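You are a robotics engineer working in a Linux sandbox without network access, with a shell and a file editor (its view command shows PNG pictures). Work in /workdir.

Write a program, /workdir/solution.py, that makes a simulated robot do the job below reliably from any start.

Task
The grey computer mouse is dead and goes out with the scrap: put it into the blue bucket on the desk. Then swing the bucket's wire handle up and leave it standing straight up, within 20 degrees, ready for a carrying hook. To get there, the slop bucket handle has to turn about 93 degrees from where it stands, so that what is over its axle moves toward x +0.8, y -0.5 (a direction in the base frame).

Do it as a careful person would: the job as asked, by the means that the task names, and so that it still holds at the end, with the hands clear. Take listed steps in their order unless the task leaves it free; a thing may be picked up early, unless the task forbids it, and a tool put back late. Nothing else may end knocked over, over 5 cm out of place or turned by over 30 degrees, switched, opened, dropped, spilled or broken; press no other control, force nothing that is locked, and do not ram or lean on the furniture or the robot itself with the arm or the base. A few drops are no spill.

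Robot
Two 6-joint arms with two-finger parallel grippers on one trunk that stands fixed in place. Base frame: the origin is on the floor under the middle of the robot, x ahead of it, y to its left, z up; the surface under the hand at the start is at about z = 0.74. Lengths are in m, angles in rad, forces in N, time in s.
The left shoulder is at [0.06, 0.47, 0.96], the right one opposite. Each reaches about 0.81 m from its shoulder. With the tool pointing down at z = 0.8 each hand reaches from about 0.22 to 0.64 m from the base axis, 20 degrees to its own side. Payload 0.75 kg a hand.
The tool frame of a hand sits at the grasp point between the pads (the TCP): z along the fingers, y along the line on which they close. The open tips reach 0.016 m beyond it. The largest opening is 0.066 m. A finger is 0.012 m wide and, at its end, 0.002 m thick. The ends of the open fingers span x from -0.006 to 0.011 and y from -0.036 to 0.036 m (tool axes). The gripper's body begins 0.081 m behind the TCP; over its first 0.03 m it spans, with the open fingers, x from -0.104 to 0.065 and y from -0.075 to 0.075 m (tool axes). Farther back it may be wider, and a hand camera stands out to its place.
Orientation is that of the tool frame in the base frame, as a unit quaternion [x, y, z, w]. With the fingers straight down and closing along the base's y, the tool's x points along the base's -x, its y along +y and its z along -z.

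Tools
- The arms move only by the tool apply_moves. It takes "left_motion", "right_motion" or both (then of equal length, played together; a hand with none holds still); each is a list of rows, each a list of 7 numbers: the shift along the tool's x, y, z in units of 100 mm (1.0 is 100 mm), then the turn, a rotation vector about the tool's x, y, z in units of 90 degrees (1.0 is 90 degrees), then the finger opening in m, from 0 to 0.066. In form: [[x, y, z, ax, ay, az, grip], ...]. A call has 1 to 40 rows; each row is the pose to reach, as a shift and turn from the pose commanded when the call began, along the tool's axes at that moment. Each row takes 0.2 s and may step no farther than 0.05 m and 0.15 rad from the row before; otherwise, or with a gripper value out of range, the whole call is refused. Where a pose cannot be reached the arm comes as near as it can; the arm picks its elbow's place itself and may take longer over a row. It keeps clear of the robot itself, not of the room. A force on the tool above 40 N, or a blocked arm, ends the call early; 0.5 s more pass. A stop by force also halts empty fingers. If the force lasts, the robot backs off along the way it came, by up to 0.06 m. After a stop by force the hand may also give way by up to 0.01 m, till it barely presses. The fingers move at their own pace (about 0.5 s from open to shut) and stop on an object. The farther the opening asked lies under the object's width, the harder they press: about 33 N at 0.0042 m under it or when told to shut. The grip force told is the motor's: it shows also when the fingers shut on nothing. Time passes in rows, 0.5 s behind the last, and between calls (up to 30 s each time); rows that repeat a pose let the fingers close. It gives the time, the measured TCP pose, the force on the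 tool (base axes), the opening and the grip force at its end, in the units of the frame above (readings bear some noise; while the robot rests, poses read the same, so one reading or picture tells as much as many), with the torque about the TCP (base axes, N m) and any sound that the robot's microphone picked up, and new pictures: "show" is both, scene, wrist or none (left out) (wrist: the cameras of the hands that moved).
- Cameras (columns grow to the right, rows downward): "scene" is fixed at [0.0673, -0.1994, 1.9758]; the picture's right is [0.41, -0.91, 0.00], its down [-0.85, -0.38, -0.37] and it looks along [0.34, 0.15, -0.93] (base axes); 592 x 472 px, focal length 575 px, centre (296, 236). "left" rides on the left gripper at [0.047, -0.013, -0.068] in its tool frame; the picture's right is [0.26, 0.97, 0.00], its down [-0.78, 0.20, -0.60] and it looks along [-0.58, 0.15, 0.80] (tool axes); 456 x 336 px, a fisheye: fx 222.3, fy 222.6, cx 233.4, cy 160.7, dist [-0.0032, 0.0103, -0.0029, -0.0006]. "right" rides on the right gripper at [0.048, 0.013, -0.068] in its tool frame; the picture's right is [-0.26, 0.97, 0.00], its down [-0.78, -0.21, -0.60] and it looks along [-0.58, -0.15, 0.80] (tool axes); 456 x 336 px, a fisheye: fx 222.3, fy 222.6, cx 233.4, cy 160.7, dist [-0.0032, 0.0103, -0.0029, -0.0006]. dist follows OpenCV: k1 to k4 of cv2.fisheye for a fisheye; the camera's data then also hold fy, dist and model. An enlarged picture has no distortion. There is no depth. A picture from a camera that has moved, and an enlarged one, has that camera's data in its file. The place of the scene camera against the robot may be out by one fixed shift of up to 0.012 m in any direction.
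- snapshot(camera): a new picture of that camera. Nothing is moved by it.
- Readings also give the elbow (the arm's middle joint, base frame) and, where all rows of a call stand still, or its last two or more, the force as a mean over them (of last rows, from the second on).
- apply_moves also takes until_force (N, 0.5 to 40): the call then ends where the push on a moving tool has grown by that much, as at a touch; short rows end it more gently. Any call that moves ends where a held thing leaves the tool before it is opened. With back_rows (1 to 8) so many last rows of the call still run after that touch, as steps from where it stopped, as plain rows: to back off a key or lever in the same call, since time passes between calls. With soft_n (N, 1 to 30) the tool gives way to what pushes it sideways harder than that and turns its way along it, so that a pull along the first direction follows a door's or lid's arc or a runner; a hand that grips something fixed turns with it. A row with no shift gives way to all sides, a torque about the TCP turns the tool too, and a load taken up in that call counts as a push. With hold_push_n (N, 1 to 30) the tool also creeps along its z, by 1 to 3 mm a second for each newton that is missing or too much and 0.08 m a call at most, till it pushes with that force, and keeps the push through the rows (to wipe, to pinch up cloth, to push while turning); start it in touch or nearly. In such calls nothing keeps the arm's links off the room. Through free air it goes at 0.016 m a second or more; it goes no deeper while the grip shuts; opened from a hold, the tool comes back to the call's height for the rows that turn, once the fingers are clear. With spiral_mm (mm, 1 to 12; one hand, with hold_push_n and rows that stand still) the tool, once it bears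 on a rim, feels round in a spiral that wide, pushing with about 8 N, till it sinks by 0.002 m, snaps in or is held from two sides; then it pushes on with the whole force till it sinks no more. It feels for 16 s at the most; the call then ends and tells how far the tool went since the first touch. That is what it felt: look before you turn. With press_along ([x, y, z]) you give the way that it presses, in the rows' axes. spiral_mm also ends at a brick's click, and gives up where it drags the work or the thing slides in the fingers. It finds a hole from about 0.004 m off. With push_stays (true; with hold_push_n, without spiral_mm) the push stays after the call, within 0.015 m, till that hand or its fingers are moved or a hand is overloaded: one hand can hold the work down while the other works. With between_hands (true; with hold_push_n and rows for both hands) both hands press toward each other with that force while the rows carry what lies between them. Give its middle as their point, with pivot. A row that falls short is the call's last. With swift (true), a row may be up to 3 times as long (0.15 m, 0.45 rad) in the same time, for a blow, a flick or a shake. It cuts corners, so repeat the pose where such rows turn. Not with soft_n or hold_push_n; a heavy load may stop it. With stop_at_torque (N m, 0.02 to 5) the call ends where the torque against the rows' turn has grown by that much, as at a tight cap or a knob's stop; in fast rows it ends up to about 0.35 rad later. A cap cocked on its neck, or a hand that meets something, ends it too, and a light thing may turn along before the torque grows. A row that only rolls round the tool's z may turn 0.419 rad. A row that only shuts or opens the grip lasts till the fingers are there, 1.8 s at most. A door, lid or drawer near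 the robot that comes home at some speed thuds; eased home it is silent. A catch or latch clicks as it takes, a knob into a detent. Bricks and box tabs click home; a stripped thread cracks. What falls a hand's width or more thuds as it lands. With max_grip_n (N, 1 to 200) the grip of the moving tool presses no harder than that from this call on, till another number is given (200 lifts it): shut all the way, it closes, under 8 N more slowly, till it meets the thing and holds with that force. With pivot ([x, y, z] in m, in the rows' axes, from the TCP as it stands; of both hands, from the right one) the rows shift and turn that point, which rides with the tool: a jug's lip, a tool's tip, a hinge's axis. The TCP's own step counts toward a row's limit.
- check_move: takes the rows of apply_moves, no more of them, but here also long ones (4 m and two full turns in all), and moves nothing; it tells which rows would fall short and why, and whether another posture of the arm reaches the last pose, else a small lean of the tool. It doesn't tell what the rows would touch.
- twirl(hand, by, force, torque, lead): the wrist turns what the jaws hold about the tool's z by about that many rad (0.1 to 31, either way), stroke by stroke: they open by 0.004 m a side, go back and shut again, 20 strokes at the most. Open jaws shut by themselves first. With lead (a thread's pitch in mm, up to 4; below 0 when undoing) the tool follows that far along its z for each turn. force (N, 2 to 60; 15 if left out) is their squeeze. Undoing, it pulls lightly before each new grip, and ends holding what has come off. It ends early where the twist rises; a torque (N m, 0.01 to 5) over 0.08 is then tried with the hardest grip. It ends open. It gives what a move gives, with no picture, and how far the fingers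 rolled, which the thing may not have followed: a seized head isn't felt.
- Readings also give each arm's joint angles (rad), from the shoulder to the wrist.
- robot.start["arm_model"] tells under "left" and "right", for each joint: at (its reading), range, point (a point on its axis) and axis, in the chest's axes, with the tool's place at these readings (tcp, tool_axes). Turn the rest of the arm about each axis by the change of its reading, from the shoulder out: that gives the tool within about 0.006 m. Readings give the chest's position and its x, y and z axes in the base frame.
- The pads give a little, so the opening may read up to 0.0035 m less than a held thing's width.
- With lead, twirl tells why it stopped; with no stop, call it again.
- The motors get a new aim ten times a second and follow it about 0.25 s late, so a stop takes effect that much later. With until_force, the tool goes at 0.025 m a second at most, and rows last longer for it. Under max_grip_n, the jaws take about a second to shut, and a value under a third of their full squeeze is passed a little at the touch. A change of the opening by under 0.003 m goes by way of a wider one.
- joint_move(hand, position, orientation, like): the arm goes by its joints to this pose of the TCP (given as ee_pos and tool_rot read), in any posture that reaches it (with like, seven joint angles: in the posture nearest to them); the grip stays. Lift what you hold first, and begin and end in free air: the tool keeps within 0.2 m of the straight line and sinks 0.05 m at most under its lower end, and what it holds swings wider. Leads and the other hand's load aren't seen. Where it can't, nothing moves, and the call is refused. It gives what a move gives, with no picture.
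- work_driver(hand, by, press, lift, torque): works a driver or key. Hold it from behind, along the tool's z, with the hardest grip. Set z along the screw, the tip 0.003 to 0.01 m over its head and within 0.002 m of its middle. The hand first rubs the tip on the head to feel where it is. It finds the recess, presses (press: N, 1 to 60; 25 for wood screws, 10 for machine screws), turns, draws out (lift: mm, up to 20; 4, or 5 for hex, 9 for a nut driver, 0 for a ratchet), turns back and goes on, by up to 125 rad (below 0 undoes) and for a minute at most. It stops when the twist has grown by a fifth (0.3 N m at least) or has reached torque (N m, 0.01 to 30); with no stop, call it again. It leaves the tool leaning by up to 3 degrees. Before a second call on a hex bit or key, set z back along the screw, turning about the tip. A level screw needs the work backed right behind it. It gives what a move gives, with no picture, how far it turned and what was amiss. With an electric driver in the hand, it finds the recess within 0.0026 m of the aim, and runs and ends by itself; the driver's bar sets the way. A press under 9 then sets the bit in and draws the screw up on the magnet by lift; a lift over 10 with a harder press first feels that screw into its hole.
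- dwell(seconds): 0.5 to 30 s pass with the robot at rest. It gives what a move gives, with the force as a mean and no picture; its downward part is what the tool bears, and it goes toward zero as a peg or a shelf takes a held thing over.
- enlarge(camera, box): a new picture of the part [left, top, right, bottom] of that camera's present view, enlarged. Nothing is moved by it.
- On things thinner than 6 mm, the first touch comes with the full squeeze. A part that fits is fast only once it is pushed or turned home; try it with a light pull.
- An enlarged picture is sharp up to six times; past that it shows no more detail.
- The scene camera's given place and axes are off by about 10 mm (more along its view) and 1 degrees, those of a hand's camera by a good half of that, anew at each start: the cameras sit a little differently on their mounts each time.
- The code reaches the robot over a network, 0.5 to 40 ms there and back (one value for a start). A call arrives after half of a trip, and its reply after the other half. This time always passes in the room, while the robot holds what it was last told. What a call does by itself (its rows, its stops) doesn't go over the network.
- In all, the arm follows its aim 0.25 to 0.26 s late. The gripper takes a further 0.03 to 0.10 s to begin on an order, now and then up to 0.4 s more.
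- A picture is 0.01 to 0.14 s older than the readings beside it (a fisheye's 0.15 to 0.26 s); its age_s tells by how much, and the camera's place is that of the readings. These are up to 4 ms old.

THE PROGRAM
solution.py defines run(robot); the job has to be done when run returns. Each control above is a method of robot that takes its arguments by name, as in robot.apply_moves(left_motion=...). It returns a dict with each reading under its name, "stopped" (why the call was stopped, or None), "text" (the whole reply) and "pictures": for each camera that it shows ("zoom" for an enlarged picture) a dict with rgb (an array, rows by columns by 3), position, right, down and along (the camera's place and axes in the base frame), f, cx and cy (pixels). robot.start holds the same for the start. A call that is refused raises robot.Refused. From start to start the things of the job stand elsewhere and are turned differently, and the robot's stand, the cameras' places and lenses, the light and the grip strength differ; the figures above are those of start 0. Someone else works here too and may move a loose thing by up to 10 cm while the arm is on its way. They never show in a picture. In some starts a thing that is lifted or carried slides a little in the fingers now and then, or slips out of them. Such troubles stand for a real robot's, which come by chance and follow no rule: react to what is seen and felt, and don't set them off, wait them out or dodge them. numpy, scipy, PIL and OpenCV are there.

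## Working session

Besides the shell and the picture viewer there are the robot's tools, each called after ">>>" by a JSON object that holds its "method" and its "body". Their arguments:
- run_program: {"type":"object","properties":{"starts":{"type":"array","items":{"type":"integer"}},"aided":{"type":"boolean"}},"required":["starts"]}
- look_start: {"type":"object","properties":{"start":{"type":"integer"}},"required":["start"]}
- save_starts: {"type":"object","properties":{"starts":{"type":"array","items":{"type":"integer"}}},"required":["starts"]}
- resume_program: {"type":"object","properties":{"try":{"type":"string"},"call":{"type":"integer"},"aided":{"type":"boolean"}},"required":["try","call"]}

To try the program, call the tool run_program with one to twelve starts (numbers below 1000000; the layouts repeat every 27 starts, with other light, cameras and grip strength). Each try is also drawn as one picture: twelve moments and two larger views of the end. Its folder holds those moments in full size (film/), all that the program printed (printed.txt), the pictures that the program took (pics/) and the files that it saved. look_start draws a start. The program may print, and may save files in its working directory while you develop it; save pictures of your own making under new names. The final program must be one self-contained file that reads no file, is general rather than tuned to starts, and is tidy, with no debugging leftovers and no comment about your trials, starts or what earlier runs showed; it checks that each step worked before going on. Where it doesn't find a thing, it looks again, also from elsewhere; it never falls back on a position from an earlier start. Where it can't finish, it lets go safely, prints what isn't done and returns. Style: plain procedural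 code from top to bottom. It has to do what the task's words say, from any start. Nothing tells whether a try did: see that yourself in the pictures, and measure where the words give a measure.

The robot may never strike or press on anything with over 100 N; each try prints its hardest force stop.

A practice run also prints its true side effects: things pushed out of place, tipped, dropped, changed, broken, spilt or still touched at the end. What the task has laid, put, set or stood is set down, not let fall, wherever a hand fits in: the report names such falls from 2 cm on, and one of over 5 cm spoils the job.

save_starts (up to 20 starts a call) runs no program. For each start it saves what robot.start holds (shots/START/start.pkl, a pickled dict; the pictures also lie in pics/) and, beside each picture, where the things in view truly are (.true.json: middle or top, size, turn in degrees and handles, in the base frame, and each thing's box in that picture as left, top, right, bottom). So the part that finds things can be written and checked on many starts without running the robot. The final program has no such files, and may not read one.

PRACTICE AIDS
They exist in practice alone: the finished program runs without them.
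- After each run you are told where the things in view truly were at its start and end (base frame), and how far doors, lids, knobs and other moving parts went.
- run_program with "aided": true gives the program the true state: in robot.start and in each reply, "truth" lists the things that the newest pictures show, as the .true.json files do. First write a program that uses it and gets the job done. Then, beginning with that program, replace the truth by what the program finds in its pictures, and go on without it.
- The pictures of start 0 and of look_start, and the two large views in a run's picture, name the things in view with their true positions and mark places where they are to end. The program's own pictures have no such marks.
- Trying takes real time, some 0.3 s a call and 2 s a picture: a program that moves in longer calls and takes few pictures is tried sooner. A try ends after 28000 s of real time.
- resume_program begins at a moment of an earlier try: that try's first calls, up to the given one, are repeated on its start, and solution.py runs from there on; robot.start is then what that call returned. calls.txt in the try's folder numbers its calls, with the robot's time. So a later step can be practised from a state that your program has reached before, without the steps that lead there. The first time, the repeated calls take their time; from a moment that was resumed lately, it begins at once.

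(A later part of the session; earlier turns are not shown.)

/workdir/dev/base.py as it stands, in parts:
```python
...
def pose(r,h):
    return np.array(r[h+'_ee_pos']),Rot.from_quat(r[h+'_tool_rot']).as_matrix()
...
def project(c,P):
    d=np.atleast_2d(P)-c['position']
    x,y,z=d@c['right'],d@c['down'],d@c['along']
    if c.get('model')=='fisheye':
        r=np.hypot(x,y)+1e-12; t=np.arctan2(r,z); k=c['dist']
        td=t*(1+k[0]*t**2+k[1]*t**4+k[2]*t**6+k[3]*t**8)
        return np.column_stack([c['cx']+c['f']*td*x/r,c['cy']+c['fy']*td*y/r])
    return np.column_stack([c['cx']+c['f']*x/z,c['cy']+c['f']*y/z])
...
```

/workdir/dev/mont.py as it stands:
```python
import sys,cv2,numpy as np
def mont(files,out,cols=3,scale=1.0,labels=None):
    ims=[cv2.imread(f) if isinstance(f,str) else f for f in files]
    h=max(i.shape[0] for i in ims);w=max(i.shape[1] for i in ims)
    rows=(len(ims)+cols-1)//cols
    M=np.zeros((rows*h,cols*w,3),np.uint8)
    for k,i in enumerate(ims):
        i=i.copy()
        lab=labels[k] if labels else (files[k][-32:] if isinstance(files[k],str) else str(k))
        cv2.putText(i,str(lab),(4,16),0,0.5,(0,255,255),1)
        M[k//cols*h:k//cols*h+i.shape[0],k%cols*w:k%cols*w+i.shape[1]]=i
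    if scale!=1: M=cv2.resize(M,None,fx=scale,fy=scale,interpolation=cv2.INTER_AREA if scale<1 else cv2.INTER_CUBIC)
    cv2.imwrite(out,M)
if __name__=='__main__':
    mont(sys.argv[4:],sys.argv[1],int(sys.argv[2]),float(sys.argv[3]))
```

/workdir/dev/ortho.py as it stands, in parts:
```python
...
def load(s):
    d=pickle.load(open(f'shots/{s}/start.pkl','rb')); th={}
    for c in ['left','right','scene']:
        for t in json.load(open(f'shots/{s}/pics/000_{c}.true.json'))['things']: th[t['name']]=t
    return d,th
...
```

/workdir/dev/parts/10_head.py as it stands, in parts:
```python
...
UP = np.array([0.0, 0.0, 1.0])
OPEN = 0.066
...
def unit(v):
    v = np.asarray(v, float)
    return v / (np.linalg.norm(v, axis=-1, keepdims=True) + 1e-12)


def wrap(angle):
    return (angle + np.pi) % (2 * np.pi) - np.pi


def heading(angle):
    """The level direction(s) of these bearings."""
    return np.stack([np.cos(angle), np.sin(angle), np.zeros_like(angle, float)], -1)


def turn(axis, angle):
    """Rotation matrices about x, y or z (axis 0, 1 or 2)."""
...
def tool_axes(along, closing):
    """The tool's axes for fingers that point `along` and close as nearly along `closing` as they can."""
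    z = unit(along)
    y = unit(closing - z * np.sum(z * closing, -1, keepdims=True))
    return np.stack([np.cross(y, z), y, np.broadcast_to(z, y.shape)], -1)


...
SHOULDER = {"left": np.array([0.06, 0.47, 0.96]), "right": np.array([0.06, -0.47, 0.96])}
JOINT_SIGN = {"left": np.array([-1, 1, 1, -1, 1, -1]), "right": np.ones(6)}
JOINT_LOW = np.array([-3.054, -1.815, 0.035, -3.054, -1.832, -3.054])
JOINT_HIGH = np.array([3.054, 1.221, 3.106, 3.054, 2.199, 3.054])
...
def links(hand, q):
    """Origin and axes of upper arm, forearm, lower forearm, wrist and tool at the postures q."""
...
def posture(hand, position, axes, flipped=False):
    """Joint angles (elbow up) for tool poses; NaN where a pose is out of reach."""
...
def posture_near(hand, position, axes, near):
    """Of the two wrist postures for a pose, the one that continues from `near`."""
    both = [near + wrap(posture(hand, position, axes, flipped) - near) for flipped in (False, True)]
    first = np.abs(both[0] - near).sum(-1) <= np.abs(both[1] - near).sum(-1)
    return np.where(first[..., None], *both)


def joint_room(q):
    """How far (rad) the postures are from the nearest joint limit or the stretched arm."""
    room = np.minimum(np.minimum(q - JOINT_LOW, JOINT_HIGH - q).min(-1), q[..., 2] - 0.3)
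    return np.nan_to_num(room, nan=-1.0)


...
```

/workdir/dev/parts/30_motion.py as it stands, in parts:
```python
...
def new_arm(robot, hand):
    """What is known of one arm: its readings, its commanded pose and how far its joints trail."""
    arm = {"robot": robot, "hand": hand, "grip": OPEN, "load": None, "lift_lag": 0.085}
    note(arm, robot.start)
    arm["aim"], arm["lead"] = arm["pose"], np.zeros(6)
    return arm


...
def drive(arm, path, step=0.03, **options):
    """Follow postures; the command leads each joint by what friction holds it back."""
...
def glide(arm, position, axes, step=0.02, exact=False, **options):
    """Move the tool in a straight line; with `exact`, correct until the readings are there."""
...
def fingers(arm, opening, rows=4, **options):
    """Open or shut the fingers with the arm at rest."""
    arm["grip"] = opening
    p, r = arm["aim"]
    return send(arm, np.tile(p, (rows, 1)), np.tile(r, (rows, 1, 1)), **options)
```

>>> {"method": "run_program", "body": {"starts": [15,20], "aided": true}}

```text
start 15: the program ran to its end; ended at 26 s after 14 calls; force stops 0; side effects: none; picture: runs/009_start15/film.png
truly, at the start (base frame, m): grey mouse middle [0.481, -0.302, 0.762], turned -118.0 degrees; slop bucket middle [0.443, 0.152, 0.872], turned -96.0 degrees; slop bucket handle middle [0.311, 0.166, 0.978], turned to 93.0 degrees (shut 93.0, open -93.0); grey headphones middle [0.52, -0.585, 1.121], turned -90.0 degrees; computer music button middle [0.376, 0.569, 0.788], slid to -0.0 (shut 0.0, open 0.003); white memory card middle [0.29, 0.51, 0.759], turned -90.0 degrees; green memory card middle [0.27, 0.51, 0.759], turned -90.0 degrees; inkjet scanner output flap middle [0.573, -0.402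, 1.446], turned to -0.0 degrees (shut 0.0, open 62.0); blue memory card middle [0.21, 0.51, 0.759], turned -90.0 degrees; memory card rack middle [0.25, 0.51, 0.747], turned -90.0 degrees; computer middle [0.45, 0.61, 0.785], turned -90.0 degrees
truly, at the end (base frame, m): grey mouse middle [0.424, -0.256, 0.762], turned 31.0 degrees; slop bucket middle [0.443, 0.152, 0.872], turned -96.0 degrees; slop bucket handle middle [0.311, 0.166, 0.978], turned to 93.0 degrees (shut 93.0, open -93.0); mouse mat middle [0.414, -0.2, 0.741], turned 180.0 degrees; remote control pod middle [0.636, -0.525, 0.848], turned -110.0 degrees; computer music button middle [0.376, 0.569, 0.788], slid to -0.0 (shut 0.0, open 0.003); white memory card middle [0.29, 0.51, 0.759], turned -90.0 degrees; green memory card middle [0.27, 0.51, 0.759], turned -90.0 degrees; grey headphones middle [0.52, -0.585, 1.121], turned -90.0 degrees; blue memory card middle [0.21, 0.51, 0.759], turned -90.0 degrees; memory card rack middle [0.25, 0.51, 0.747], turned -90.0 degrees; computer middle [0.45, 0.61, 0.785], turned -90.0 degrees
truly, parts that move: slop bucket handle turns from 93 (shut) to -93 (open) degrees: 93 at the start, 93 to 93 on the way, 93 at the end; computer music button slides from 0 (shut) to 3 (open) mm: -0 at the start, -0 to -0 on the way, -0 at the end; inkjet scanner output flap turns from 0 (shut) to 62 (open) degrees: -0 at the start, -0 to -0 on the way, -0 at the end; channel one fader slides from 0 (shut) to 55 (open) mm: -0 at the start, -0 to -0 on the way, -0 at the end

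start 20: the program ran to its end; ended at 26 s after 14 calls; force stops 0; side effects: none; picture: runs/009_start20/film.png
truly, at the start (base frame, m): grey mouse middle [0.48, -0.302, 0.762], turned -118.0 degrees; slop bucket middle [0.465, 0.134, 0.872], turned -18.0 degrees; slop bucket handle middle [0.424, 0.008, 0.978], turned to 93.0 degrees (shut 93.0, open -93.0); grey headphones middle [0.52, -0.585, 1.121], turned -90.0 degrees; computer music button middle [0.376, 0.569, 0.788], slid to -0.0 (shut 0.0, open 0.003); computer backup button middle [0.376, 0.611, 0.788], slid to -0.0 (shut 0.0, open 0.003); blue memory card middle [0.21, 0.51, 0.759], turned -90.0 degrees; memory card rack middle [0.25, 0.51, 0.747], turned -90.0 degrees; computer write button middle [0.376, 0.653, 0.788], slid to -0.0 (shut 0.0, open 0.003); computer middle [0.45, 0.61, 0.785], turned -90.0 degrees; computer power button middle [0.376, 0.695, 0.788], slid to -0.0 (shut 0.0, open 0.003)
truly, at the end (base frame, m): grey mouse middle [0.393, -0.224, 0.762], turned 32.0 degrees; slop bucket middle [0.465, 0.134, 0.872], turned -18.0 degrees; slop bucket handle middle [0.424, 0.008, 0.978], turned to 93.0 degrees (shut 93.0, open -93.0); mouse mat middle [0.413, -0.2, 0.741], turned 180.0 degrees; remote control pod middle [0.635, -0.525, 0.848], turned -110.0 degrees; computer music button middle [0.376, 0.569, 0.788], slid to -0.0 (shut 0.0, open 0.003); grey headphones middle [0.52, -0.585, 1.121], turned -90.0 degrees; computer backup button middle [0.376, 0.611, 0.788], slid to -0.0 (shut 0.0, open 0.003); blue memory card middle [0.21, 0.51, 0.759], turned -90.0 degrees; memory card rack middle [0.25, 0.51, 0.747], turned -90.0 degrees; computer write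 button middle [0.376, 0.653, 0.788], slid to -0.0 (shut 0.0, open 0.003); computer middle [0.45, 0.61, 0.785], turned -90.0 degrees; computer power button middle [0.376, 0.695, 0.788], slid to -0.0 (shut 0.0, open 0.003)
truly, parts that move: slop bucket handle turns from 93 (shut) to -93 (open) degrees: 93 at the start, 93 to 93 on the way, 93 at the end; computer music button slides from 0 (shut) to 3 (open) mm: -0 at the start, -0 to -0 on the way, -0 at the end; computer backup button slides from 0 (shut) to 3 (open) mm: -0 at the start, -0 to -0 on the way, -0 at the end; computer write button slides from 0 (shut) to 3 (open) mm: -0 at the start, -0 to -0 on the way, -0 at the end; computer power button slides from 0 (shut) to 3 (open) mm: -0 at the start, -0 to -0 on the way, -0 at the end
```

```bash
cd /workdir; grep -E 'STATE|!!' runs/009_start*/trace.txt | cut -c1-220; P=runs/009_start20/pics; python3 dev/mont.py dev/m1.png 4 0.7 $(ls $P/*right.png | sed -n '2,5p')
```

```text
runs/009_start15/trace.txt:STATE held [[0.481, -0.302, 0.762], -118.0, 0, [0.743, 0.781]] [ 0.52 -0.32  0.77]
runs/009_start15/trace.txt:STATE tilted [[0.435, -0.275, 0.863], 31.0, 37, [0.81, 0.916]] [ 0.42  -0.251  0.899]
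runs/009_start15/trace.txt:STATE down [[0.436, -0.276, 0.795], 31.0, 37, [0.742, 0.847]] [ 0.421 -0.252  0.831]
runs/009_start15/trace.txt:STATE released [[0.424, -0.256, 0.762], 31.0, 0, [0.743, 0.781]] [ 0.421 -0.252  0.829]
runs/009_start20/trace.txt:STATE held [[0.477, -0.304, 0.762], -118.0, 0, [0.743, 0.781]] [ 0.52  -0.319  0.771]
runs/009_start20/trace.txt:STATE tilted [[0.425, -0.262, 0.855], 37.0, 63, [0.79, 0.92]] [ 0.42  -0.251  0.899]
runs/009_start20/trace.txt:STATE down [[0.424, -0.262, 0.807], 37.0, 63, [0.741, 0.872]] [ 0.42  -0.252  0.849]
runs/009_start20/trace.txt:STATE released [[0.393, -0.224, 0.762], 32.0, 0, [0.743, 0.781]] [ 0.42  -0.251  0.85 ]
```

```bash
cd /workdir
python3 - <<'E'
import sys; sys.path.insert(0,'dev')
from ortho import *
from base import *
from mont import mont
ims=[]
for s in range(12):
    d,th=load(s)
    c=d['pictures']['right']; p,R=pose(d,'right')
    if s<4: print(R.T@(c['position']-p),R.T@c['along'],R.T@c['right'],c['f'],c['cx'],c['cy'],c['dist'])
    im=(255*(c['rgb'][...,::-1]/255)**0.6).astype(np.uint8).copy()
    for uv in project(c,p+np.array([[0.003,0.034,0.016],[0.003,-0.034,0.016]])@R.T): cv2.circle(im,tuple(uv.round().astype(int)),2,(0,0,255),-1)
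    ims.append(im[70:230,120:370])
mont(ims,'dev/m1.png',4,1.5)
E
```

```text
[ 0.04756331  0.01145319 -0.06803856] [-0.5763166  -0.15268817  0.80275944] [-2.56974371e-01  9.66481987e-01 -6.64205101e-04] 222.3 233.4 160.7 [-0.0032  0.0103 -0.0029 -0.0006]
[ 0.04730008  0.01145175 -0.06804645] [-0.57701948 -0.15398792  0.80211441] [-2.57883236e-01  9.66280252e-01  1.88868034e-05] 222.3 233.4 160.7 [-0.0032  0.0103 -0.0029 -0.0006]
[ 0.04671943  0.01167772 -0.06793744] [-0.57483663 -0.15219831  0.80401663] [-2.54843617e-01  9.66931727e-01  8.40081039e-04] 222.3 233.4 160.7 [-0.0032  0.0103 -0.0029 -0.0006]
[ 0.04864395  0.01283599 -0.06778749] [-0.57584526 -0.15231132  0.80321601] [-2.55800348e-01  9.66699913e-01 -1.30014790e-05] 222.3 233.4 160.7 [-0.0032  0.0103 -0.0029 -0.0006]
```

View /workdir/dev/m1.png

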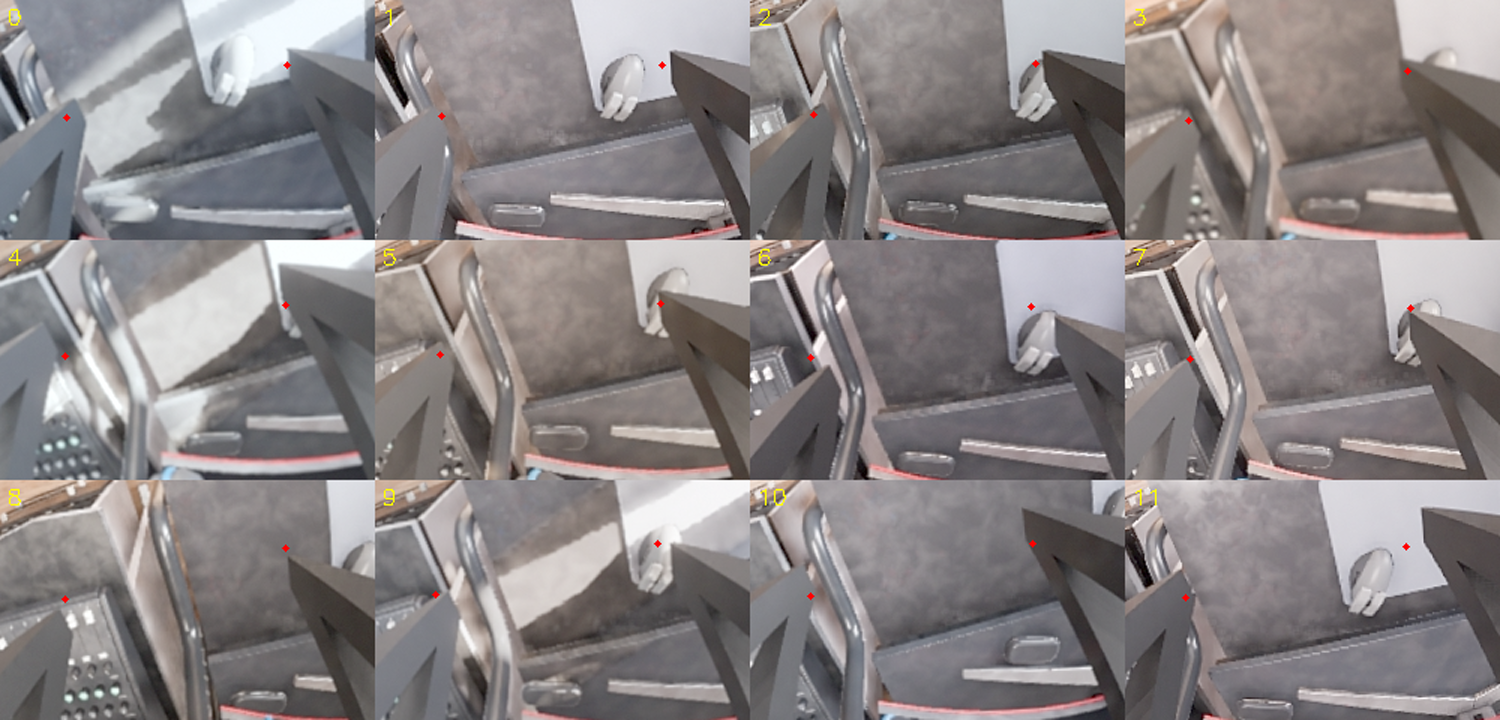

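```bash
cd /workdir
cat > dev/parts/20_room.py <<'E'
# ---------------------------------------------------------------- shapes of the room and the robot

DESK_TOP = 0.74
# Furniture, measured from the desk's own origin, which is found in the scene picture: x, y and z ranges.
FURNITURE = np.array([
    [[0.595, 1.2], [-0.75, 0.75], [0.0, 0.86]],      # monitor riser
    [[0.65, 0.8], [0.4, 0.56], [0.0, 0.95]],         # mug
    [[0.57, 1.2], [-0.75, 0.75], [1.3, 2.0]],        # overhead shelf
    [[0.5, 0.7], [-0.65, -0.35], [1.42, 1.48]],      # scanner flap
    [[0.345, 0.56], [0.385, 0.635], [0.0, 0.85]],    # computer
    [[0.19, 0.31], [0.385, 0.435], [0.0, 0.78]],     # card rack
    [[0.36, 1.0], [0.68, 1.0], [0.0, 1.05]],         # side frames
    [[0.36, 1.0], [-1.2, -0.68], [0.0, 1.05]],
    [[0.53, 1.0], [0.68, 1.0], [0.0, 2.0]],
    [[0.53, 1.0], [-1.0, -0.68], [0.0, 2.0]],
    [[0.47, 0.57], [-0.77, -0.6], [1.02, 1.23]],     # headphones
    [[0.33, 0.6], [-0.95, -0.66], [1.23, 1.6]],      # microphone
])
MONITOR_CENTRE, MONITOR_RADIUS, MONITOR_HALF = np.array([0.064, -0.232]), 0.72, 0.48
DESK_FRONT = np.array([[0.0, 0.13, 0.2, 0.25, 0.31, 0.55, 0.56], [0.3, 0.3, 0.285, 0.245, 0.18, 0.18, 0.3]])

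BUCKET_FLOOR, BUCKET_TOP, AXLE_HEIGHT = 0.747, 1.005, 0.985
FOOT_RADIUS, MOUTH_RADIUS, RIM_RADIUS = 0.099, 0.126, 0.134
WIRE_RADIUS, GRIP_RADIUS, GRIP_HALF, GRIP_THICK = 0.141, 0.146, 0.045, 0.01
HANDLE_DOWN = np.radians(-3)

PINCH = np.array([0.04, 0.004, 0.022])    # where the pads meet the mouse's button block, in the mouse's axes
PAD = 0.006                               # how far beyond the TCP the pads take it
MOUSE_BALLS = np.array([[x, y, 0.018, 0.018] for x, y in
                        [(-0.042, 0.004), (-0.02, -0.016), (-0.02, 0.016), (0.01, -0.016), (0.01, 0.016), (0.042, 0.004)]])
LINK_BALLS = [
    np.array([[0, 0, z, 0.04] for z in (0.12, 0.18, 0.24, 0.3)] + [[0.06, 0, 0.3, 0.045]]),
    np.array([[0.04, 0, 0, 0.034], [0.075, 0, 0, 0.03]] + [[x, 0, 0, 0.021] for x in (0.1, 0.125, 0.15, 0.175)]),
    np.array([[x, y, 0, 0.026] for x in (-0.095, -0.07, -0.045) for y in (-0.01, 0.01)]),
    np.array([[x, 0, 0, 0.034] for x in (-0.005, 0.025, 0.055)]),
    np.array([[0, 0, -0.12, 0.03], [-0.045, 0, -0.12, 0.018]]
             + [[0, y, -0.093, 0.022] for y in (-0.06, -0.03, 0, 0.03, 0.06)]
             + [[x, y, z, r] for x, z, r in ((0.053, -0.077, 0.015), (-0.09, -0.103, 0.021), (-0.07, -0.112, 0.021))
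                for y in (-0.01, 0.01)]),
]
FINGER_BALLS = np.array([[-0.002, 0.009, -0.028, 0.013], [-0.015, 0.012, -0.055, 0.017], [0.006, 0.012, -0.055, 0.017]])
TIP_BALLS = np.array([[0.002, 0.002, 0.011, 0.005], [0.0, 0.005, -0.006, 0.009]])


def arm_balls(hand, q, opening=OPEN, load=None, tips=True):
    """Centres and radii of balls that fill the arm, and a held mouse, at the postures q."""
    finger = np.vstack([FINGER_BALLS, TIP_BALLS] if tips else [FINGER_BALLS]) + [0, opening / 2, 0, 0]
    on_tool = [LINK_BALLS[4], finger, finger * [1, -1, 1, 1]]
    if load is not None:
        on_tool.append(np.column_stack([load[0] + MOUSE_BALLS[:, :3] @ load[1].T, MOUSE_BALLS[:, 3]]))
    balls = LINK_BALLS[:4] + [np.vstack(on_tool)]
    centres = [p[..., None, :] + b[:, :3] @ np.swapaxes(r, -1, -2) for (p, r), b in zip(links(hand, q), balls)]
    return np.concatenate(centres, -2), np.concatenate(balls)[:, 3]


def furniture_distance(world, points):
    x, y, z = np.moveaxis(points - np.r_[world["desk"], 0], -1, 0)
    off = y - MONITOR_CENTRE[1]
    screen = np.maximum(MONITOR_RADIUS - np.hypot(x - MONITOR_CENTRE[0], np.clip(off, -MONITOR_HALF, MONITOR_HALF)), 0.6 - x)
    d = np.hypot(np.maximum(screen, 0), np.maximum(np.abs(off) - MONITOR_HALF, 0))
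    for box in FURNITURE:
        d = np.minimum(d, np.sqrt(sum(np.maximum(np.maximum(low - v, v - high), 0) ** 2 for v, (low, high) in zip((x, y, z), box))))
    beam = np.hypot(np.maximum(points[..., 0] - 0.19, 0), np.maximum(z - 0.84, 0))
    return np.minimum(np.minimum(d, beam), z - DESK_TOP)


def bucket_distance(world, points):
    r, z = np.linalg.norm(points[..., :2] - world["bucket"], axis=-1), points[..., 2]
    wall = np.interp(z, [DESK_TOP, BUCKET_TOP], [FOOT_RADIUS, MOUTH_RADIUS])
    lip = np.hypot(r - (RIM_RADIUS - 0.005), z - (BUCKET_TOP - 0.005)) - 0.005
    return np.minimum(np.hypot(r - wall, np.maximum(z - BUCKET_TOP, 0)) - 0.002, lip)


def handle_axes(world, lift):
    """Columns: from the axle to the grip, along the axle, and the way the grip goes as it is lifted."""
    return turn(2, world["bearing"]) @ turn(1, -lift)


def axle(world):
    return np.r_[world["bucket"], AXLE_HEIGHT]


def handle_distance(world, points):
    out, along, across = np.moveaxis((points - axle(world)) @ handle_axes(world, world["lift"]), -1, 0)
    wire = np.hypot(np.hypot(np.maximum(out, 0), along) - WIRE_RADIUS, np.hypot(across, np.minimum(out, 0))) - 0.003
    grip = np.hypot(np.hypot(out - GRIP_RADIUS, across), np.maximum(np.abs(along) - GRIP_HALF + GRIP_THICK, 0))
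    return np.minimum(wire, grip - GRIP_THICK)


def clearance(world, hand, q, opening=OPEN, load=None, tips=True, skip=()):
    """The least gap (m) between the arm at the postures q and anything around it; -1 where it cannot stand so."""
    fit = joint_room(q) > 0.06
    gap = np.full(fit.shape, -1.0)
    points, radii = arm_balls(hand, q[fit], opening, load, tips)
    d = np.minimum(furniture_distance(world, points), bucket_distance(world, points))
    if "handle" not in skip:
        d = np.minimum(d, handle_distance(world, points))
    others = []
    if world["mouse"] is not None and "mouse" not in skip:
        others += zip(world["mouse"][0] + MOUSE_BALLS[:, :3] @ world["mouse"][1].T, MOUSE_BALLS[:, 3])
    if "arm" not in skip:
        other = world["right" if hand == "left" else "left"]
        centres, sizes = arm_balls(other["hand"], other["q"])
        others += zip(centres[::2], sizes[::2] + 0.025)
    for centre, size in others:
        d = np.minimum(d, np.linalg.norm(points - centre, axis=-1) - size)
    outer = sum(len(b) for b in LINK_BALLS[:4])
    forearm = slice(len(LINK_BALLS[0]), len(LINK_BALLS[0]) + len(LINK_BALLS[1]))
    own = np.linalg.norm(points[:, outer:, None] - points[:, None, :forearm.stop], axis=-1) - radii[:forearm.stop]
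    foot = np.linalg.norm(points[:, outer:] - SHOULDER[hand] + 0.06 * UP, axis=-1) - 0.11
    d[:, outer:] = np.minimum(d[:, outer:], np.minimum(own.min(-1, initial=1.0), foot))
    gap[fit] = (d - radii).min(-1, initial=1.0)
    return gap


def between(a, b):
    n = int(np.abs((b - a) * [1, 1, 1, 0.4, 0.5, 0.3]).max() / 0.035) + 2
    return a + np.linspace(0, 1, n)[:, None] * (b - a)


def route(world, arm, goal, margin=0.035):
    """Postures from where the arm stands to the goal that keep clear of everything, or None."""
    hand, start = arm["hand"], arm["q"]
    rng = np.random.default_rng(0)
    weight = np.array([1, 1, 0.8, 0.3, 0.4, 0.2])

    def gap(q):
        return clearance(world, hand, q, arm["width"], arm["load"])

    ends = np.array([start, goal])
    at_ends = gap(ends)

    def free(q):
        eased = at_ends - 0.004 + 0.1 * np.linalg.norm((q[:, None] - ends) * weight, axis=-1)
        return gap(q) >= np.minimum(margin, eased.min(1))

    if free(between(start, goal)).all():
        return ends[1:]
    trees = [([start], [-1]), ([goal], [-1])]
    low, high = np.maximum(ends.min(0) - 0.8, JOINT_LOW), np.minimum(ends.max(0) + 0.8, JOINT_HIGH)
    for k in range(600):
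        target, met = rng.uniform(low, high), False
        for reach, (nodes, parents) in zip((12, None), trees[::1 if k % 2 else -1]):
            nearest = np.argmin(np.linalg.norm((np.array(nodes) - target) * weight, axis=1))
            steps = between(nodes[nearest], target)[1:reach]
            count = np.argmin(np.r_[free(steps), False])
            if count == 0:
                break
            target, met = steps[count - 1], reach is None and count == len(steps)
            nodes.append(target)
            parents.append(nearest)
        if met:
            break
    else:
        return None
    halves = []
    for nodes, parents in trees:
        chain = [len(nodes) - 1]
        while parents[chain[-1]] >= 0:
            chain.append(parents[chain[-1]])
        halves.append([nodes[i] for i in chain])
    corners = halves[0][::-1] + halves[1][1:]
    path = np.vstack([between(a, b) for a, b in zip(corners, corners[1:])])
    for _ in range(80):
        i, j = np.sort(rng.choice(len(path), 2, replace=False))
        cut = between(path[i], path[j])
        if free(cut).all():
            path = np.vstack([path[:i], cut, path[j + 1:]])
    return path[1:]


E
cat > dev/feas.py <<'E'
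import sys,time; sys.path.insert(0,'dev')
from ortho import load
for f in ('10_head','20_room'): exec(open(f'dev/parts/{f}.py').read())
np.set_printoptions(precision=3,suppress=True,linewidth=200)
def mkworld(s):
    d,th=load(s); b=th['slop bucket']; m=th['grey mouse']
    w=dict(desk=np.array(th['grey headphones']['centre'][:2])-[0.52,-0.685],bucket=np.array(b['centre'][:2]),bearing=np.radians(b['yaw']-90),lift=HANDLE_DOWN,
      mouse=(np.r_[m['centre'][:2],0.743],turn(2,np.radians(m['yaw']+90))))
    for h in ('left','right'): w[h]=dict(hand=h,q=np.delete(d[h+'_joint angles'],2)*JOINT_SIGN[h],width=OPEN,load=None)
    return w
def grid(*a): return [g.ravel() for g in np.meshgrid(*a,indexing='ij')]
def hold(tilt,side):
    ax=turn(1,tilt)@tool_axes(-UP,np.multiply.outer(side,[0,1.,0]))
    return PINCH-PAD*ax[...,2],ax
if __name__=='__main__':
  for s in range(27):
    w=mkworld(s)
    out=[]
    for side in (1,-1):
        x,y,dy,tilt,fl=grid(np.arange(0.24,0.5,0.02),np.arange(-0.3,0.25,0.02),np.radians([-20,0,20]),np.radians([20,30,40,50]),[0,1])
        ok=(x-w['desk'][0]>np.interp(np.abs(y-w['desk'][1]),*DESK_FRONT)+0.06)
        x,y,dy,tilt,fl=[v[ok] for v in (x,y,dy,tilt,fl)]
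        yaw=np.arctan2(0.47-y,0.06-x)+dy
        p,ax=hold(tilt,side+0*tilt); Rm=turn(2,yaw)
        P=np.column_stack([x,y,0*x+0.743])+np.einsum('nij,nj->ni',Rm,p); A=Rm@ax
        q=posture('left',P,A,fl>0)
        w2=dict(w); 
        g=clearance(w,'left',q,tips=False,skip=('mouse','arm'))
        pts,rad=arm_balls('left',q); gb=np.nan_to_num((np.minimum(bucket_distance(w,pts),handle_distance(w,pts))-rad).min(1),nan=-1)
        sc=np.where(g>0.008,np.minimum(gb,0.05)+0.03*np.minimum(joint_room(q),0.4)-0.01*tilt,-1); k=np.argmax(sc)
        out.append('side %d xy %.2f %.2f dy %d tilt %d gap %.3f gb %.3f room %.2f'%(side,x[k],y[k],np.degrees(dy[k]),round(np.degrees(tilt[k])),g[k],gb[k],joint_room(q[k]))+str(q[k][3:].round(1)))
    print(s,' | '.join(out))
E
python3 dev/feas.py
```

```text
0 side 1 xy 0.32 0.24 dy -20 tilt 20 gap 0.019 gb 0.087 room 0.60[-1.1  0.2 -1.5] | side -1 xy 0.32 0.24 dy -20 tilt 20 gap 0.021 gb 0.052 room 0.60[-1.1  0.2  1.6]
1 side 1 xy 0.32 0.24 dy -20 tilt 20 gap 0.019 gb 0.079 room 0.60[-1.1  0.2 -1.5] | side -1 xy 0.32 0.24 dy -20 tilt 30 gap 0.011 gb 0.067 room 0.50[ 1.  -0.3 -0.4]
2 side 1 xy 0.36 0.24 dy -20 tilt 30 gap 0.040 gb 0.059 room 0.61[-2.   0.3 -0.6] | side -1 xy 0.32 -0.14 dy 0 tilt 30 gap 0.016 gb 0.058 room 0.35[ 0.   0.5 -0. ]
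3 side 1 xy 0.36 -0.06 dy 20 tilt 20 gap 0.017 gb 0.058 room 0.41[0.2 0.7 2.6] | side -1 xy 0.36 -0.06 dy 20 tilt 20 gap 0.045 gb 0.058 room 0.41[ 0.2  0.7 -0.6]
4 side 1 xy 0.36 -0.06 dy 20 tilt 20 gap 0.017 gb 0.065 room 0.41[0.2 0.7 2.6] | side -1 xy 0.36 -0.06 dy 20 tilt 20 gap 0.045 gb 0.065 room 0.41[ 0.2  0.7 -0.6]
5 side 1 xy 0.36 0.24 dy -20 tilt 20 gap 0.043 gb 0.055 room 0.71[-0.9  0.2 -1.8] | side -1 xy 0.36 0.22 dy -20 tilt 40 gap 0.039 gb 0.050 room 0.57[ 0.8 -0.5 -0.2]
6 side 1 xy 0.36 0.22 dy -20 tilt 20 gap 0.043 gb 0.054 room 0.76[-0.8  0.2 -1.9] | side -1 xy 0.36 0.24 dy -20 tilt 30 gap 0.042 gb 0.058 room 0.53[-2.   0.3  2.5]
7 side 1 xy 0.36 -0.10 dy 20 tilt 30 gap 0.012 gb 0.059 room 0.36[0.4 0.5 2.4] | side -1 xy 0.36 -0.10 dy 20 tilt 30 gap 0.040 gb 0.059 room 0.36[ 0.4  0.5 -0.8]
8 side 1 xy 0.28 -0.10 dy -20 tilt 20 gap 0.008 gb 0.142 room 0.42[-0.2  0.7 -2.6] | side -1 xy 0.28 -0.10 dy -20 tilt 20 gap 0.008 gb 0.142 room 0.42[-0.2  0.7  0.6]
9 side 1 xy 0.36 0.24 dy -20 tilt 40 gap 0.030 gb 0.061 room 0.53[-2.4  0.6 -0.2] | side -1 xy 0.34 -0.12 dy 20 tilt 30 gap 0.021 gb 0.050 room 0.34[ 0.4  0.6 -0.8]
10 side 1 xy 0.36 -0.06 dy -20 tilt 20 gap 0.043 gb 0.058 room 0.42[-0.2  0.7 -2.6] | side -1 xy 0.36 -0.06 dy -20 tilt 20 gap 0.045 gb 0.058 room 0.42[-0.2  0.7  0.6]
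11 side 1 xy 0.32 0.24 dy -20 tilt 20 gap 0.019 gb 0.096 room 0.60[-1.1  0.2 -1.5] | side -1 xy 0.32 0.24 dy -20 tilt 20 gap 0.021 gb 0.061 room 0.60[-1.1  0.2  1.6]
12 side 1 xy 0.28 -0.10 dy -20 tilt 20 gap 0.008 gb 0.152 room 0.42[-0.2  0.7 -2.6] | side -1 xy 0.28 -0.10 dy -20 tilt 20 gap 0.008 gb 0.152 room 0.42[-0.2  0.7  0.6]
13 side 1 xy 0.32 0.24 dy -20 tilt 20 gap 0.019 gb 0.071 room 0.60[-1.1  0.2 -1.5] | side -1 xy 0.32 0.24 dy -20 tilt 30 gap 0.011 gb 0.059 room 0.50[ 1.  -0.3 -0.4]
14 side 1 xy 0.28 -0.10 dy -20 tilt 20 gap 0.008 gb 0.095 room 0.42[-0.2  0.7 -2.6] | side -1 xy 0.28 -0.10 dy -20 tilt 20 gap 0.008 gb 0.095 room 0.42[-0.2  0.7  0.6]
15 side 1 xy 0.36 -0.10 dy 20 tilt 30 gap 0.012 gb 0.053 room 0.36[0.4 0.5 2.4] | side -1 xy 0.36 -0.10 dy 20 tilt 30 gap 0.040 gb 0.053 room 0.36[ 0.4  0.5 -0.8]
16 side 1 xy 0.36 0.24 dy -20 tilt 20 gap 0.043 gb 0.055 room 0.71[-0.9  0.2 -1.8] | side -1 xy 0.36 -0.10 dy 20 tilt 30 gap 0.040 gb 0.050 room 0.36[ 0.4  0.5 -0.8]
17 side 1 xy 0.32 0.24 dy -20 tilt 20 gap 0.019 gb 0.093 room 0.60[-1.1  0.2 -1.5] | side -1 xy 0.32 0.24 dy -20 tilt 20 gap 0.021 gb 0.058 room 0.60[-1.1  0.2  1.6]
18 side 1 xy 0.32 0.24 dy -20 tilt 20 gap 0.019 gb 0.097 room 0.60[-1.1  0.2 -1.5] | side -1 xy 0.32 0.24 dy -20 tilt 20 gap 0.021 gb 0.062 room 0.60[-1.1  0.2  1.6]
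19 side 1 xy 0.36 0.24 dy -20 tilt 40 gap 0.030 gb 0.058 room 0.53[-2.4  0.6 -0.2] | side -1 xy 0.36 0.24 dy -20 tilt 50 gap 0.023 gb 0.058 room 0.48[ 0.7 -0.9 -0. ]
20 side 1 xy 0.36 0.24 dy -20 tilt 30 gap 0.040 gb 0.055 room 0.61[-2.   0.3 -0.6] | side -1 xy 0.36 -0.10 dy 20 tilt 30 gap 0.040 gb 0.054 room 0.36[ 0.4  0.5 -0.8]
21 side 1 xy 0.36 0.24 dy -20 tilt 30 gap 0.037 gb 0.061 room 0.61[-2.   0.3 -0.6] | side -1 xy 0.36 0.24 dy -20 tilt 40 gap 0.038 gb 0.054 room 0.53[ 0.8 -0.6 -0.2]
22 side 1 xy 0.32 0.24 dy -20 tilt 20 gap 0.019 gb 0.097 room 0.60[-1.1  0.2 -1.5] | side -1 xy 0.32 0.24 dy -20 tilt 20 gap 0.021 gb 0.062 room 0.60[-1.1  0.2  1.6]
23 side 1 xy 0.36 0.22 dy -20 tilt 20 gap 0.043 gb 0.057 room 0.76[-0.8  0.2 -1.9] | side -1 xy 0.36 0.24 dy -20 tilt 30 gap 0.042 gb 0.059 room 0.53[-2.   0.3  2.5]
24 side 1 xy 0.28 -0.10 dy -20 tilt 20 gap 0.008 gb 0.126 room 0.42[-0.2  0.7 -2.6] | side -1 xy 0.28 -0.10 dy -20 tilt 20 gap 0.008 gb 0.126 room 0.42[-0.2  0.7  0.6]
25 side 1 xy 0.32 0.24 dy -20 tilt 20 gap 0.019 gb 0.142 room 0.60[-1.1  0.2 -1.5] | side -1 xy 0.32 0.24 dy -20 tilt 20 gap 0.021 gb 0.107 room 0.60[-1.1  0.2  1.6]
26 side 1 xy 0.28 -0.10 dy -20 tilt 20 gap 0.008 gb 0.119 room 0.42[-0.2  0.7 -2.6] | side -1 xy 0.28 -0.10 dy -20 tilt 20 gap 0.008 gb 0.119 room 0.42[-0.2  0.7  0.6]
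```

```bash
cd /workdir; cat > dev/feas2.py <<'E'
from feas import *
for s in (0,1,5,6,9,11,13,17,18,19,21,22,23,25):
    w=mkworld(s)
    out=[]
    for side in (1,-1):
        x,y,dy,tilt,fl=grid(np.arange(0.24,0.44,0.01),np.arange(-0.3,0.05,0.01),np.radians([-20,-10,0,10,20,30,40]),np.radians([20,30,35,40,45,50]),[0])
        ok=(x-w['desk'][0]>np.interp(np.abs(y-w['desk'][1]),*DESK_FRONT)+0.05)
        x,y,dy,tilt,fl=[v[ok] for v in (x,y,dy,tilt,fl)]
        yaw=np.arctan2(0.47-y,0.06-x)+dy
        p,ax=hold(tilt,side+0*tilt); Rm=turn(2,yaw)
        P=np.column_stack([x,y,0*x+0.743])+np.einsum('nij,nj->ni',Rm,p); A=Rm@ax
        q=posture('left',P,A,fl>0)
        g=clearance(w,'left',q,tips=False,skip=('mouse','arm'))
        pts,rad=arm_balls('left',q); gb=np.nan_to_num((np.minimum(bucket_distance(w,pts),handle_distance(w,pts))-rad).min(1),nan=-1)
        p,ax=hold(0*tilt,1+0*tilt); P=np.column_stack([x,y,0*x+0.743])+np.einsum('nij,nj->ni',Rm,p)
        gr=[]
        for sd in (1,-1):
            qr=posture('right',P,Rm@hold(0*tilt,sd+0*tilt)[1]); pts,rad=arm_balls('right',qr); gr.append(np.nan_to_num((np.minimum(bucket_distance(w,pts),handle_distance(w,pts))-rad).min(1),nan=-1))
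        sc=np.where(g>0.008,np.minimum(np.minimum(gb,gr[0]),0.05)+0.05*np.minimum(joint_room(q),0.3)-0.01*tilt,-1); k=np.argmax(sc)
        out.append('side %d xy %.2f %.2f dy %d tilt %d gap %.3f gb %.3f gr %.3f %.3f room %.2f'%(side,x[k],y[k],round(np.degrees(dy[k])),round(np.degrees(tilt[k])),g[k],gb[k],gr[0][k],gr[1][k],joint_room(q[k]))+str(q[k][3:].round(1)))
    print(s,' | '.join(out))
E
PYTHONPATH=dev python3 dev/feas2.py
```

```text
Traceback (most recent call last):
  File "/workdir/dev/feas2.py", line 1, in <module>
    from feas import *
  File "/workdir/dev/feas.py", line 2, in <module>
    from ortho import load
  File "/workdir/dev/ortho.py", line 1, in <module>
    import pickle,json,sys,numpy as np,cv2
ModuleNotFoundError: No module named 'cv2'
```

```bash
cd /workdir; python3 dev/feas2.py
```

```text
0 side 1 xy 0.35 -0.16 dy 10 tilt 40 gap 0.026 gb 0.050 gr 0.073 0.073 room 0.29[0.5 0.3 2.5] | side -1 xy 0.35 -0.14 dy 20 tilt 35 gap 0.025 gb 0.054 gr 0.058 0.058 room 0.29[ 0.5  0.5 -0.9]
1 side 1 xy 0.35 -0.10 dy 20 tilt 20 gap 0.011 gb 0.063 gr 0.063 0.063 room 0.31[0.2 0.8 2.6] | side -1 xy 0.35 -0.11 dy 10 tilt 20 gap 0.045 gb 0.057 gr 0.067 0.067 room 0.31[ 0.1  0.8 -0.3]
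5 side 1 xy 0.33 -0.19 dy 10 tilt 40 gap 0.009 gb 0.053 gr 0.086 0.086 room 0.22[0.4 0.4 2.6] | side -1 xy 0.32 -0.14 dy 30 tilt 20 gap 0.012 gb 0.051 gr 0.050 0.050 room 0.17[ 0.2  1.  -0.7]
6 side 1 xy 0.34 -0.14 dy 10 tilt 30 gap 0.019 gb 0.051 gr 0.064 0.064 room 0.31[0.2 0.5 2.7] | side -1 xy 0.34 -0.14 dy 10 tilt 30 gap 0.026 gb 0.051 gr 0.064 0.064 room 0.31[ 0.2  0.5 -0.4]
9 side 1 xy 0.33 -0.15 dy 10 tilt 30 gap 0.012 gb 0.050 gr 0.082 0.082 room 0.29[0.2 0.6 2.8] | side -1 xy 0.32 -0.12 dy 20 tilt 20 gap 0.015 gb 0.061 gr 0.068 0.068 room 0.29[ 0.2  0.8 -0.5]
11 side 1 xy 0.36 -0.14 dy 20 tilt 45 gap 0.009 gb 0.050 gr 0.050 0.050 room 0.30[1.1 0.4 1.7] | side -1 xy 0.35 -0.14 dy 20 tilt 35 gap 0.025 gb 0.053 gr 0.055 0.055 room 0.29[ 0.5  0.5 -0.9]
13 side 1 xy 0.35 -0.11 dy 20 tilt 20 gap 0.012 gb 0.054 gr 0.057 0.057 room 0.28[0.2 0.8 2.6] | side -1 xy 0.35 -0.08 dy 40 tilt 20 gap 0.030 gb 0.065 gr 0.050 0.050 room 0.29[ 0.3  0.9 -1. ]
17 side 1 xy 0.35 -0.11 dy 20 tilt 20 gap 0.012 gb 0.050 gr 0.050 0.050 room 0.28[0.2 0.8 2.6] | side -1 xy 0.35 -0.11 dy 20 tilt 20 gap 0.043 gb 0.050 gr 0.050 0.050 room 0.28[ 0.2  0.8 -0.5]
18 side 1 xy 0.36 -0.15 dy 20 tilt 45 gap 0.010 gb 0.050 gr 0.054 0.054 room 0.28[1.  0.4 1.8] | side -1 xy 0.35 -0.14 dy 20 tilt 40 gap 0.019 gb 0.050 gr 0.050 0.050 room 0.31[ 0.8  0.4 -1.1]
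19 side 1 xy 0.36 -0.15 dy 20 tilt 40 gap 0.011 gb 0.050 gr 0.071 0.071 room 0.27[0.7 0.5 2.1] | side -1 xy 0.33 -0.12 dy 30 tilt 30 gap 0.010 gb 0.058 gr 0.056 0.056 room 0.31[ 0.5  0.7 -1. ]
21 side 1 xy 0.33 -0.16 dy 10 tilt 35 gap 0.011 gb 0.054 gr 0.084 0.084 room 0.29[0.3 0.4 2.7] | side -1 xy 0.34 -0.14 dy 20 tilt 35 gap 0.015 gb 0.054 gr 0.063 0.063 room 0.30[ 0.6  0.5 -0.9]
22 side 1 xy 0.34 -0.19 dy 10 tilt 45 gap 0.014 gb 0.050 gr 0.078 0.078 room 0.23[0.7 0.3 2.3] | side -1 xy 0.34 -0.19 dy 10 tilt 45 gap 0.014 gb 0.050 gr 0.078 0.078 room 0.23[ 0.7  0.3 -0.8]
23 side 1 xy 0.34 -0.14 dy 10 tilt 30 gap 0.019 gb 0.061 gr 0.072 0.072 room 0.31[0.2 0.5 2.7] | side -1 xy 0.34 -0.14 dy 10 tilt 30 gap 0.026 gb 0.061 gr 0.072 0.072 room 0.31[ 0.2  0.5 -0.4]
25 side 1 xy 0.33 -0.21 dy 10 tilt 40 gap 0.009 gb 0.049 gr 0.068 0.068 room 0.15[0.3 0.5 2.7] | side -1 xy 0.34 -0.19 dy 20 tilt 40 gap 0.011 gb 0.049 gr 0.049 0.049 room 0.16[ 0.6  0.5 -0.9]
```

```bash
cd /workdir
cat > dev/p8.py <<'E'
def run(robot):
    R=new_arm(robot,'right'); L=new_arm(robot,'left')
    th=robot.truth; t=th['grey mouse']; b=th['slop bucket']
    w=dict(desk=np.array(th['grey headphones']['centre'][:2])-[0.52,-0.685],bucket=np.array(b['centre'][:2]),bearing=np.radians(b['yaw']-90),lift=HANDLE_DOWN,mouse=None,left=L,right=R)
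    m=np.array(t['centre']); f=heading(np.radians(t['yaw']+90)); side=np.cross(UP,f)
    ax=tool_axes(-UP,side); p=m+f*0.04+side*0.004; p[2]=0.77
    drive(R,route(w,R,posture('right',p+UP*0.07,ax)))
    glide(R,p,ax,exact=True); fingers(R,0); robot.snapshot(camera='right')
    glide(R,p+UP*0.08,ax)
    R['load']=(ax.T@(np.r_[m[:2],0.743]-p),ax.T@turn(2,np.radians(t['yaw']+90)))
    rng=np.random.default_rng(1); n=0
    while n<36:
        P=rng.uniform([0.28,-0.42,0.82],[0.52,0.0,1.12]); z=unit(rng.normal(size=3)*0.6-UP); A=tool_axes(z,rng.normal(size=3))
        q=wrap(posture_near('right',P,A,R['q']))
        if not clearance(w,'right',q[None],0.045,R['load'])[0]>0.04 or abs(q[4])<0.3 or np.abs(q-R['q']).max()>1.5 or z[2]>0: continue
        path=route(w,R,q)
        if path is None: continue
        drive(R,path); robot.snapshot(camera='right'); n+=1
        if R['width']<0.02: dbg('LOST'); break
E
cat dev/parts/10_head.py dev/parts/20_room.py dev/parts/30_motion.py dev/p8.py dev/spy.py > solution.py
```

```text
(no output)
```

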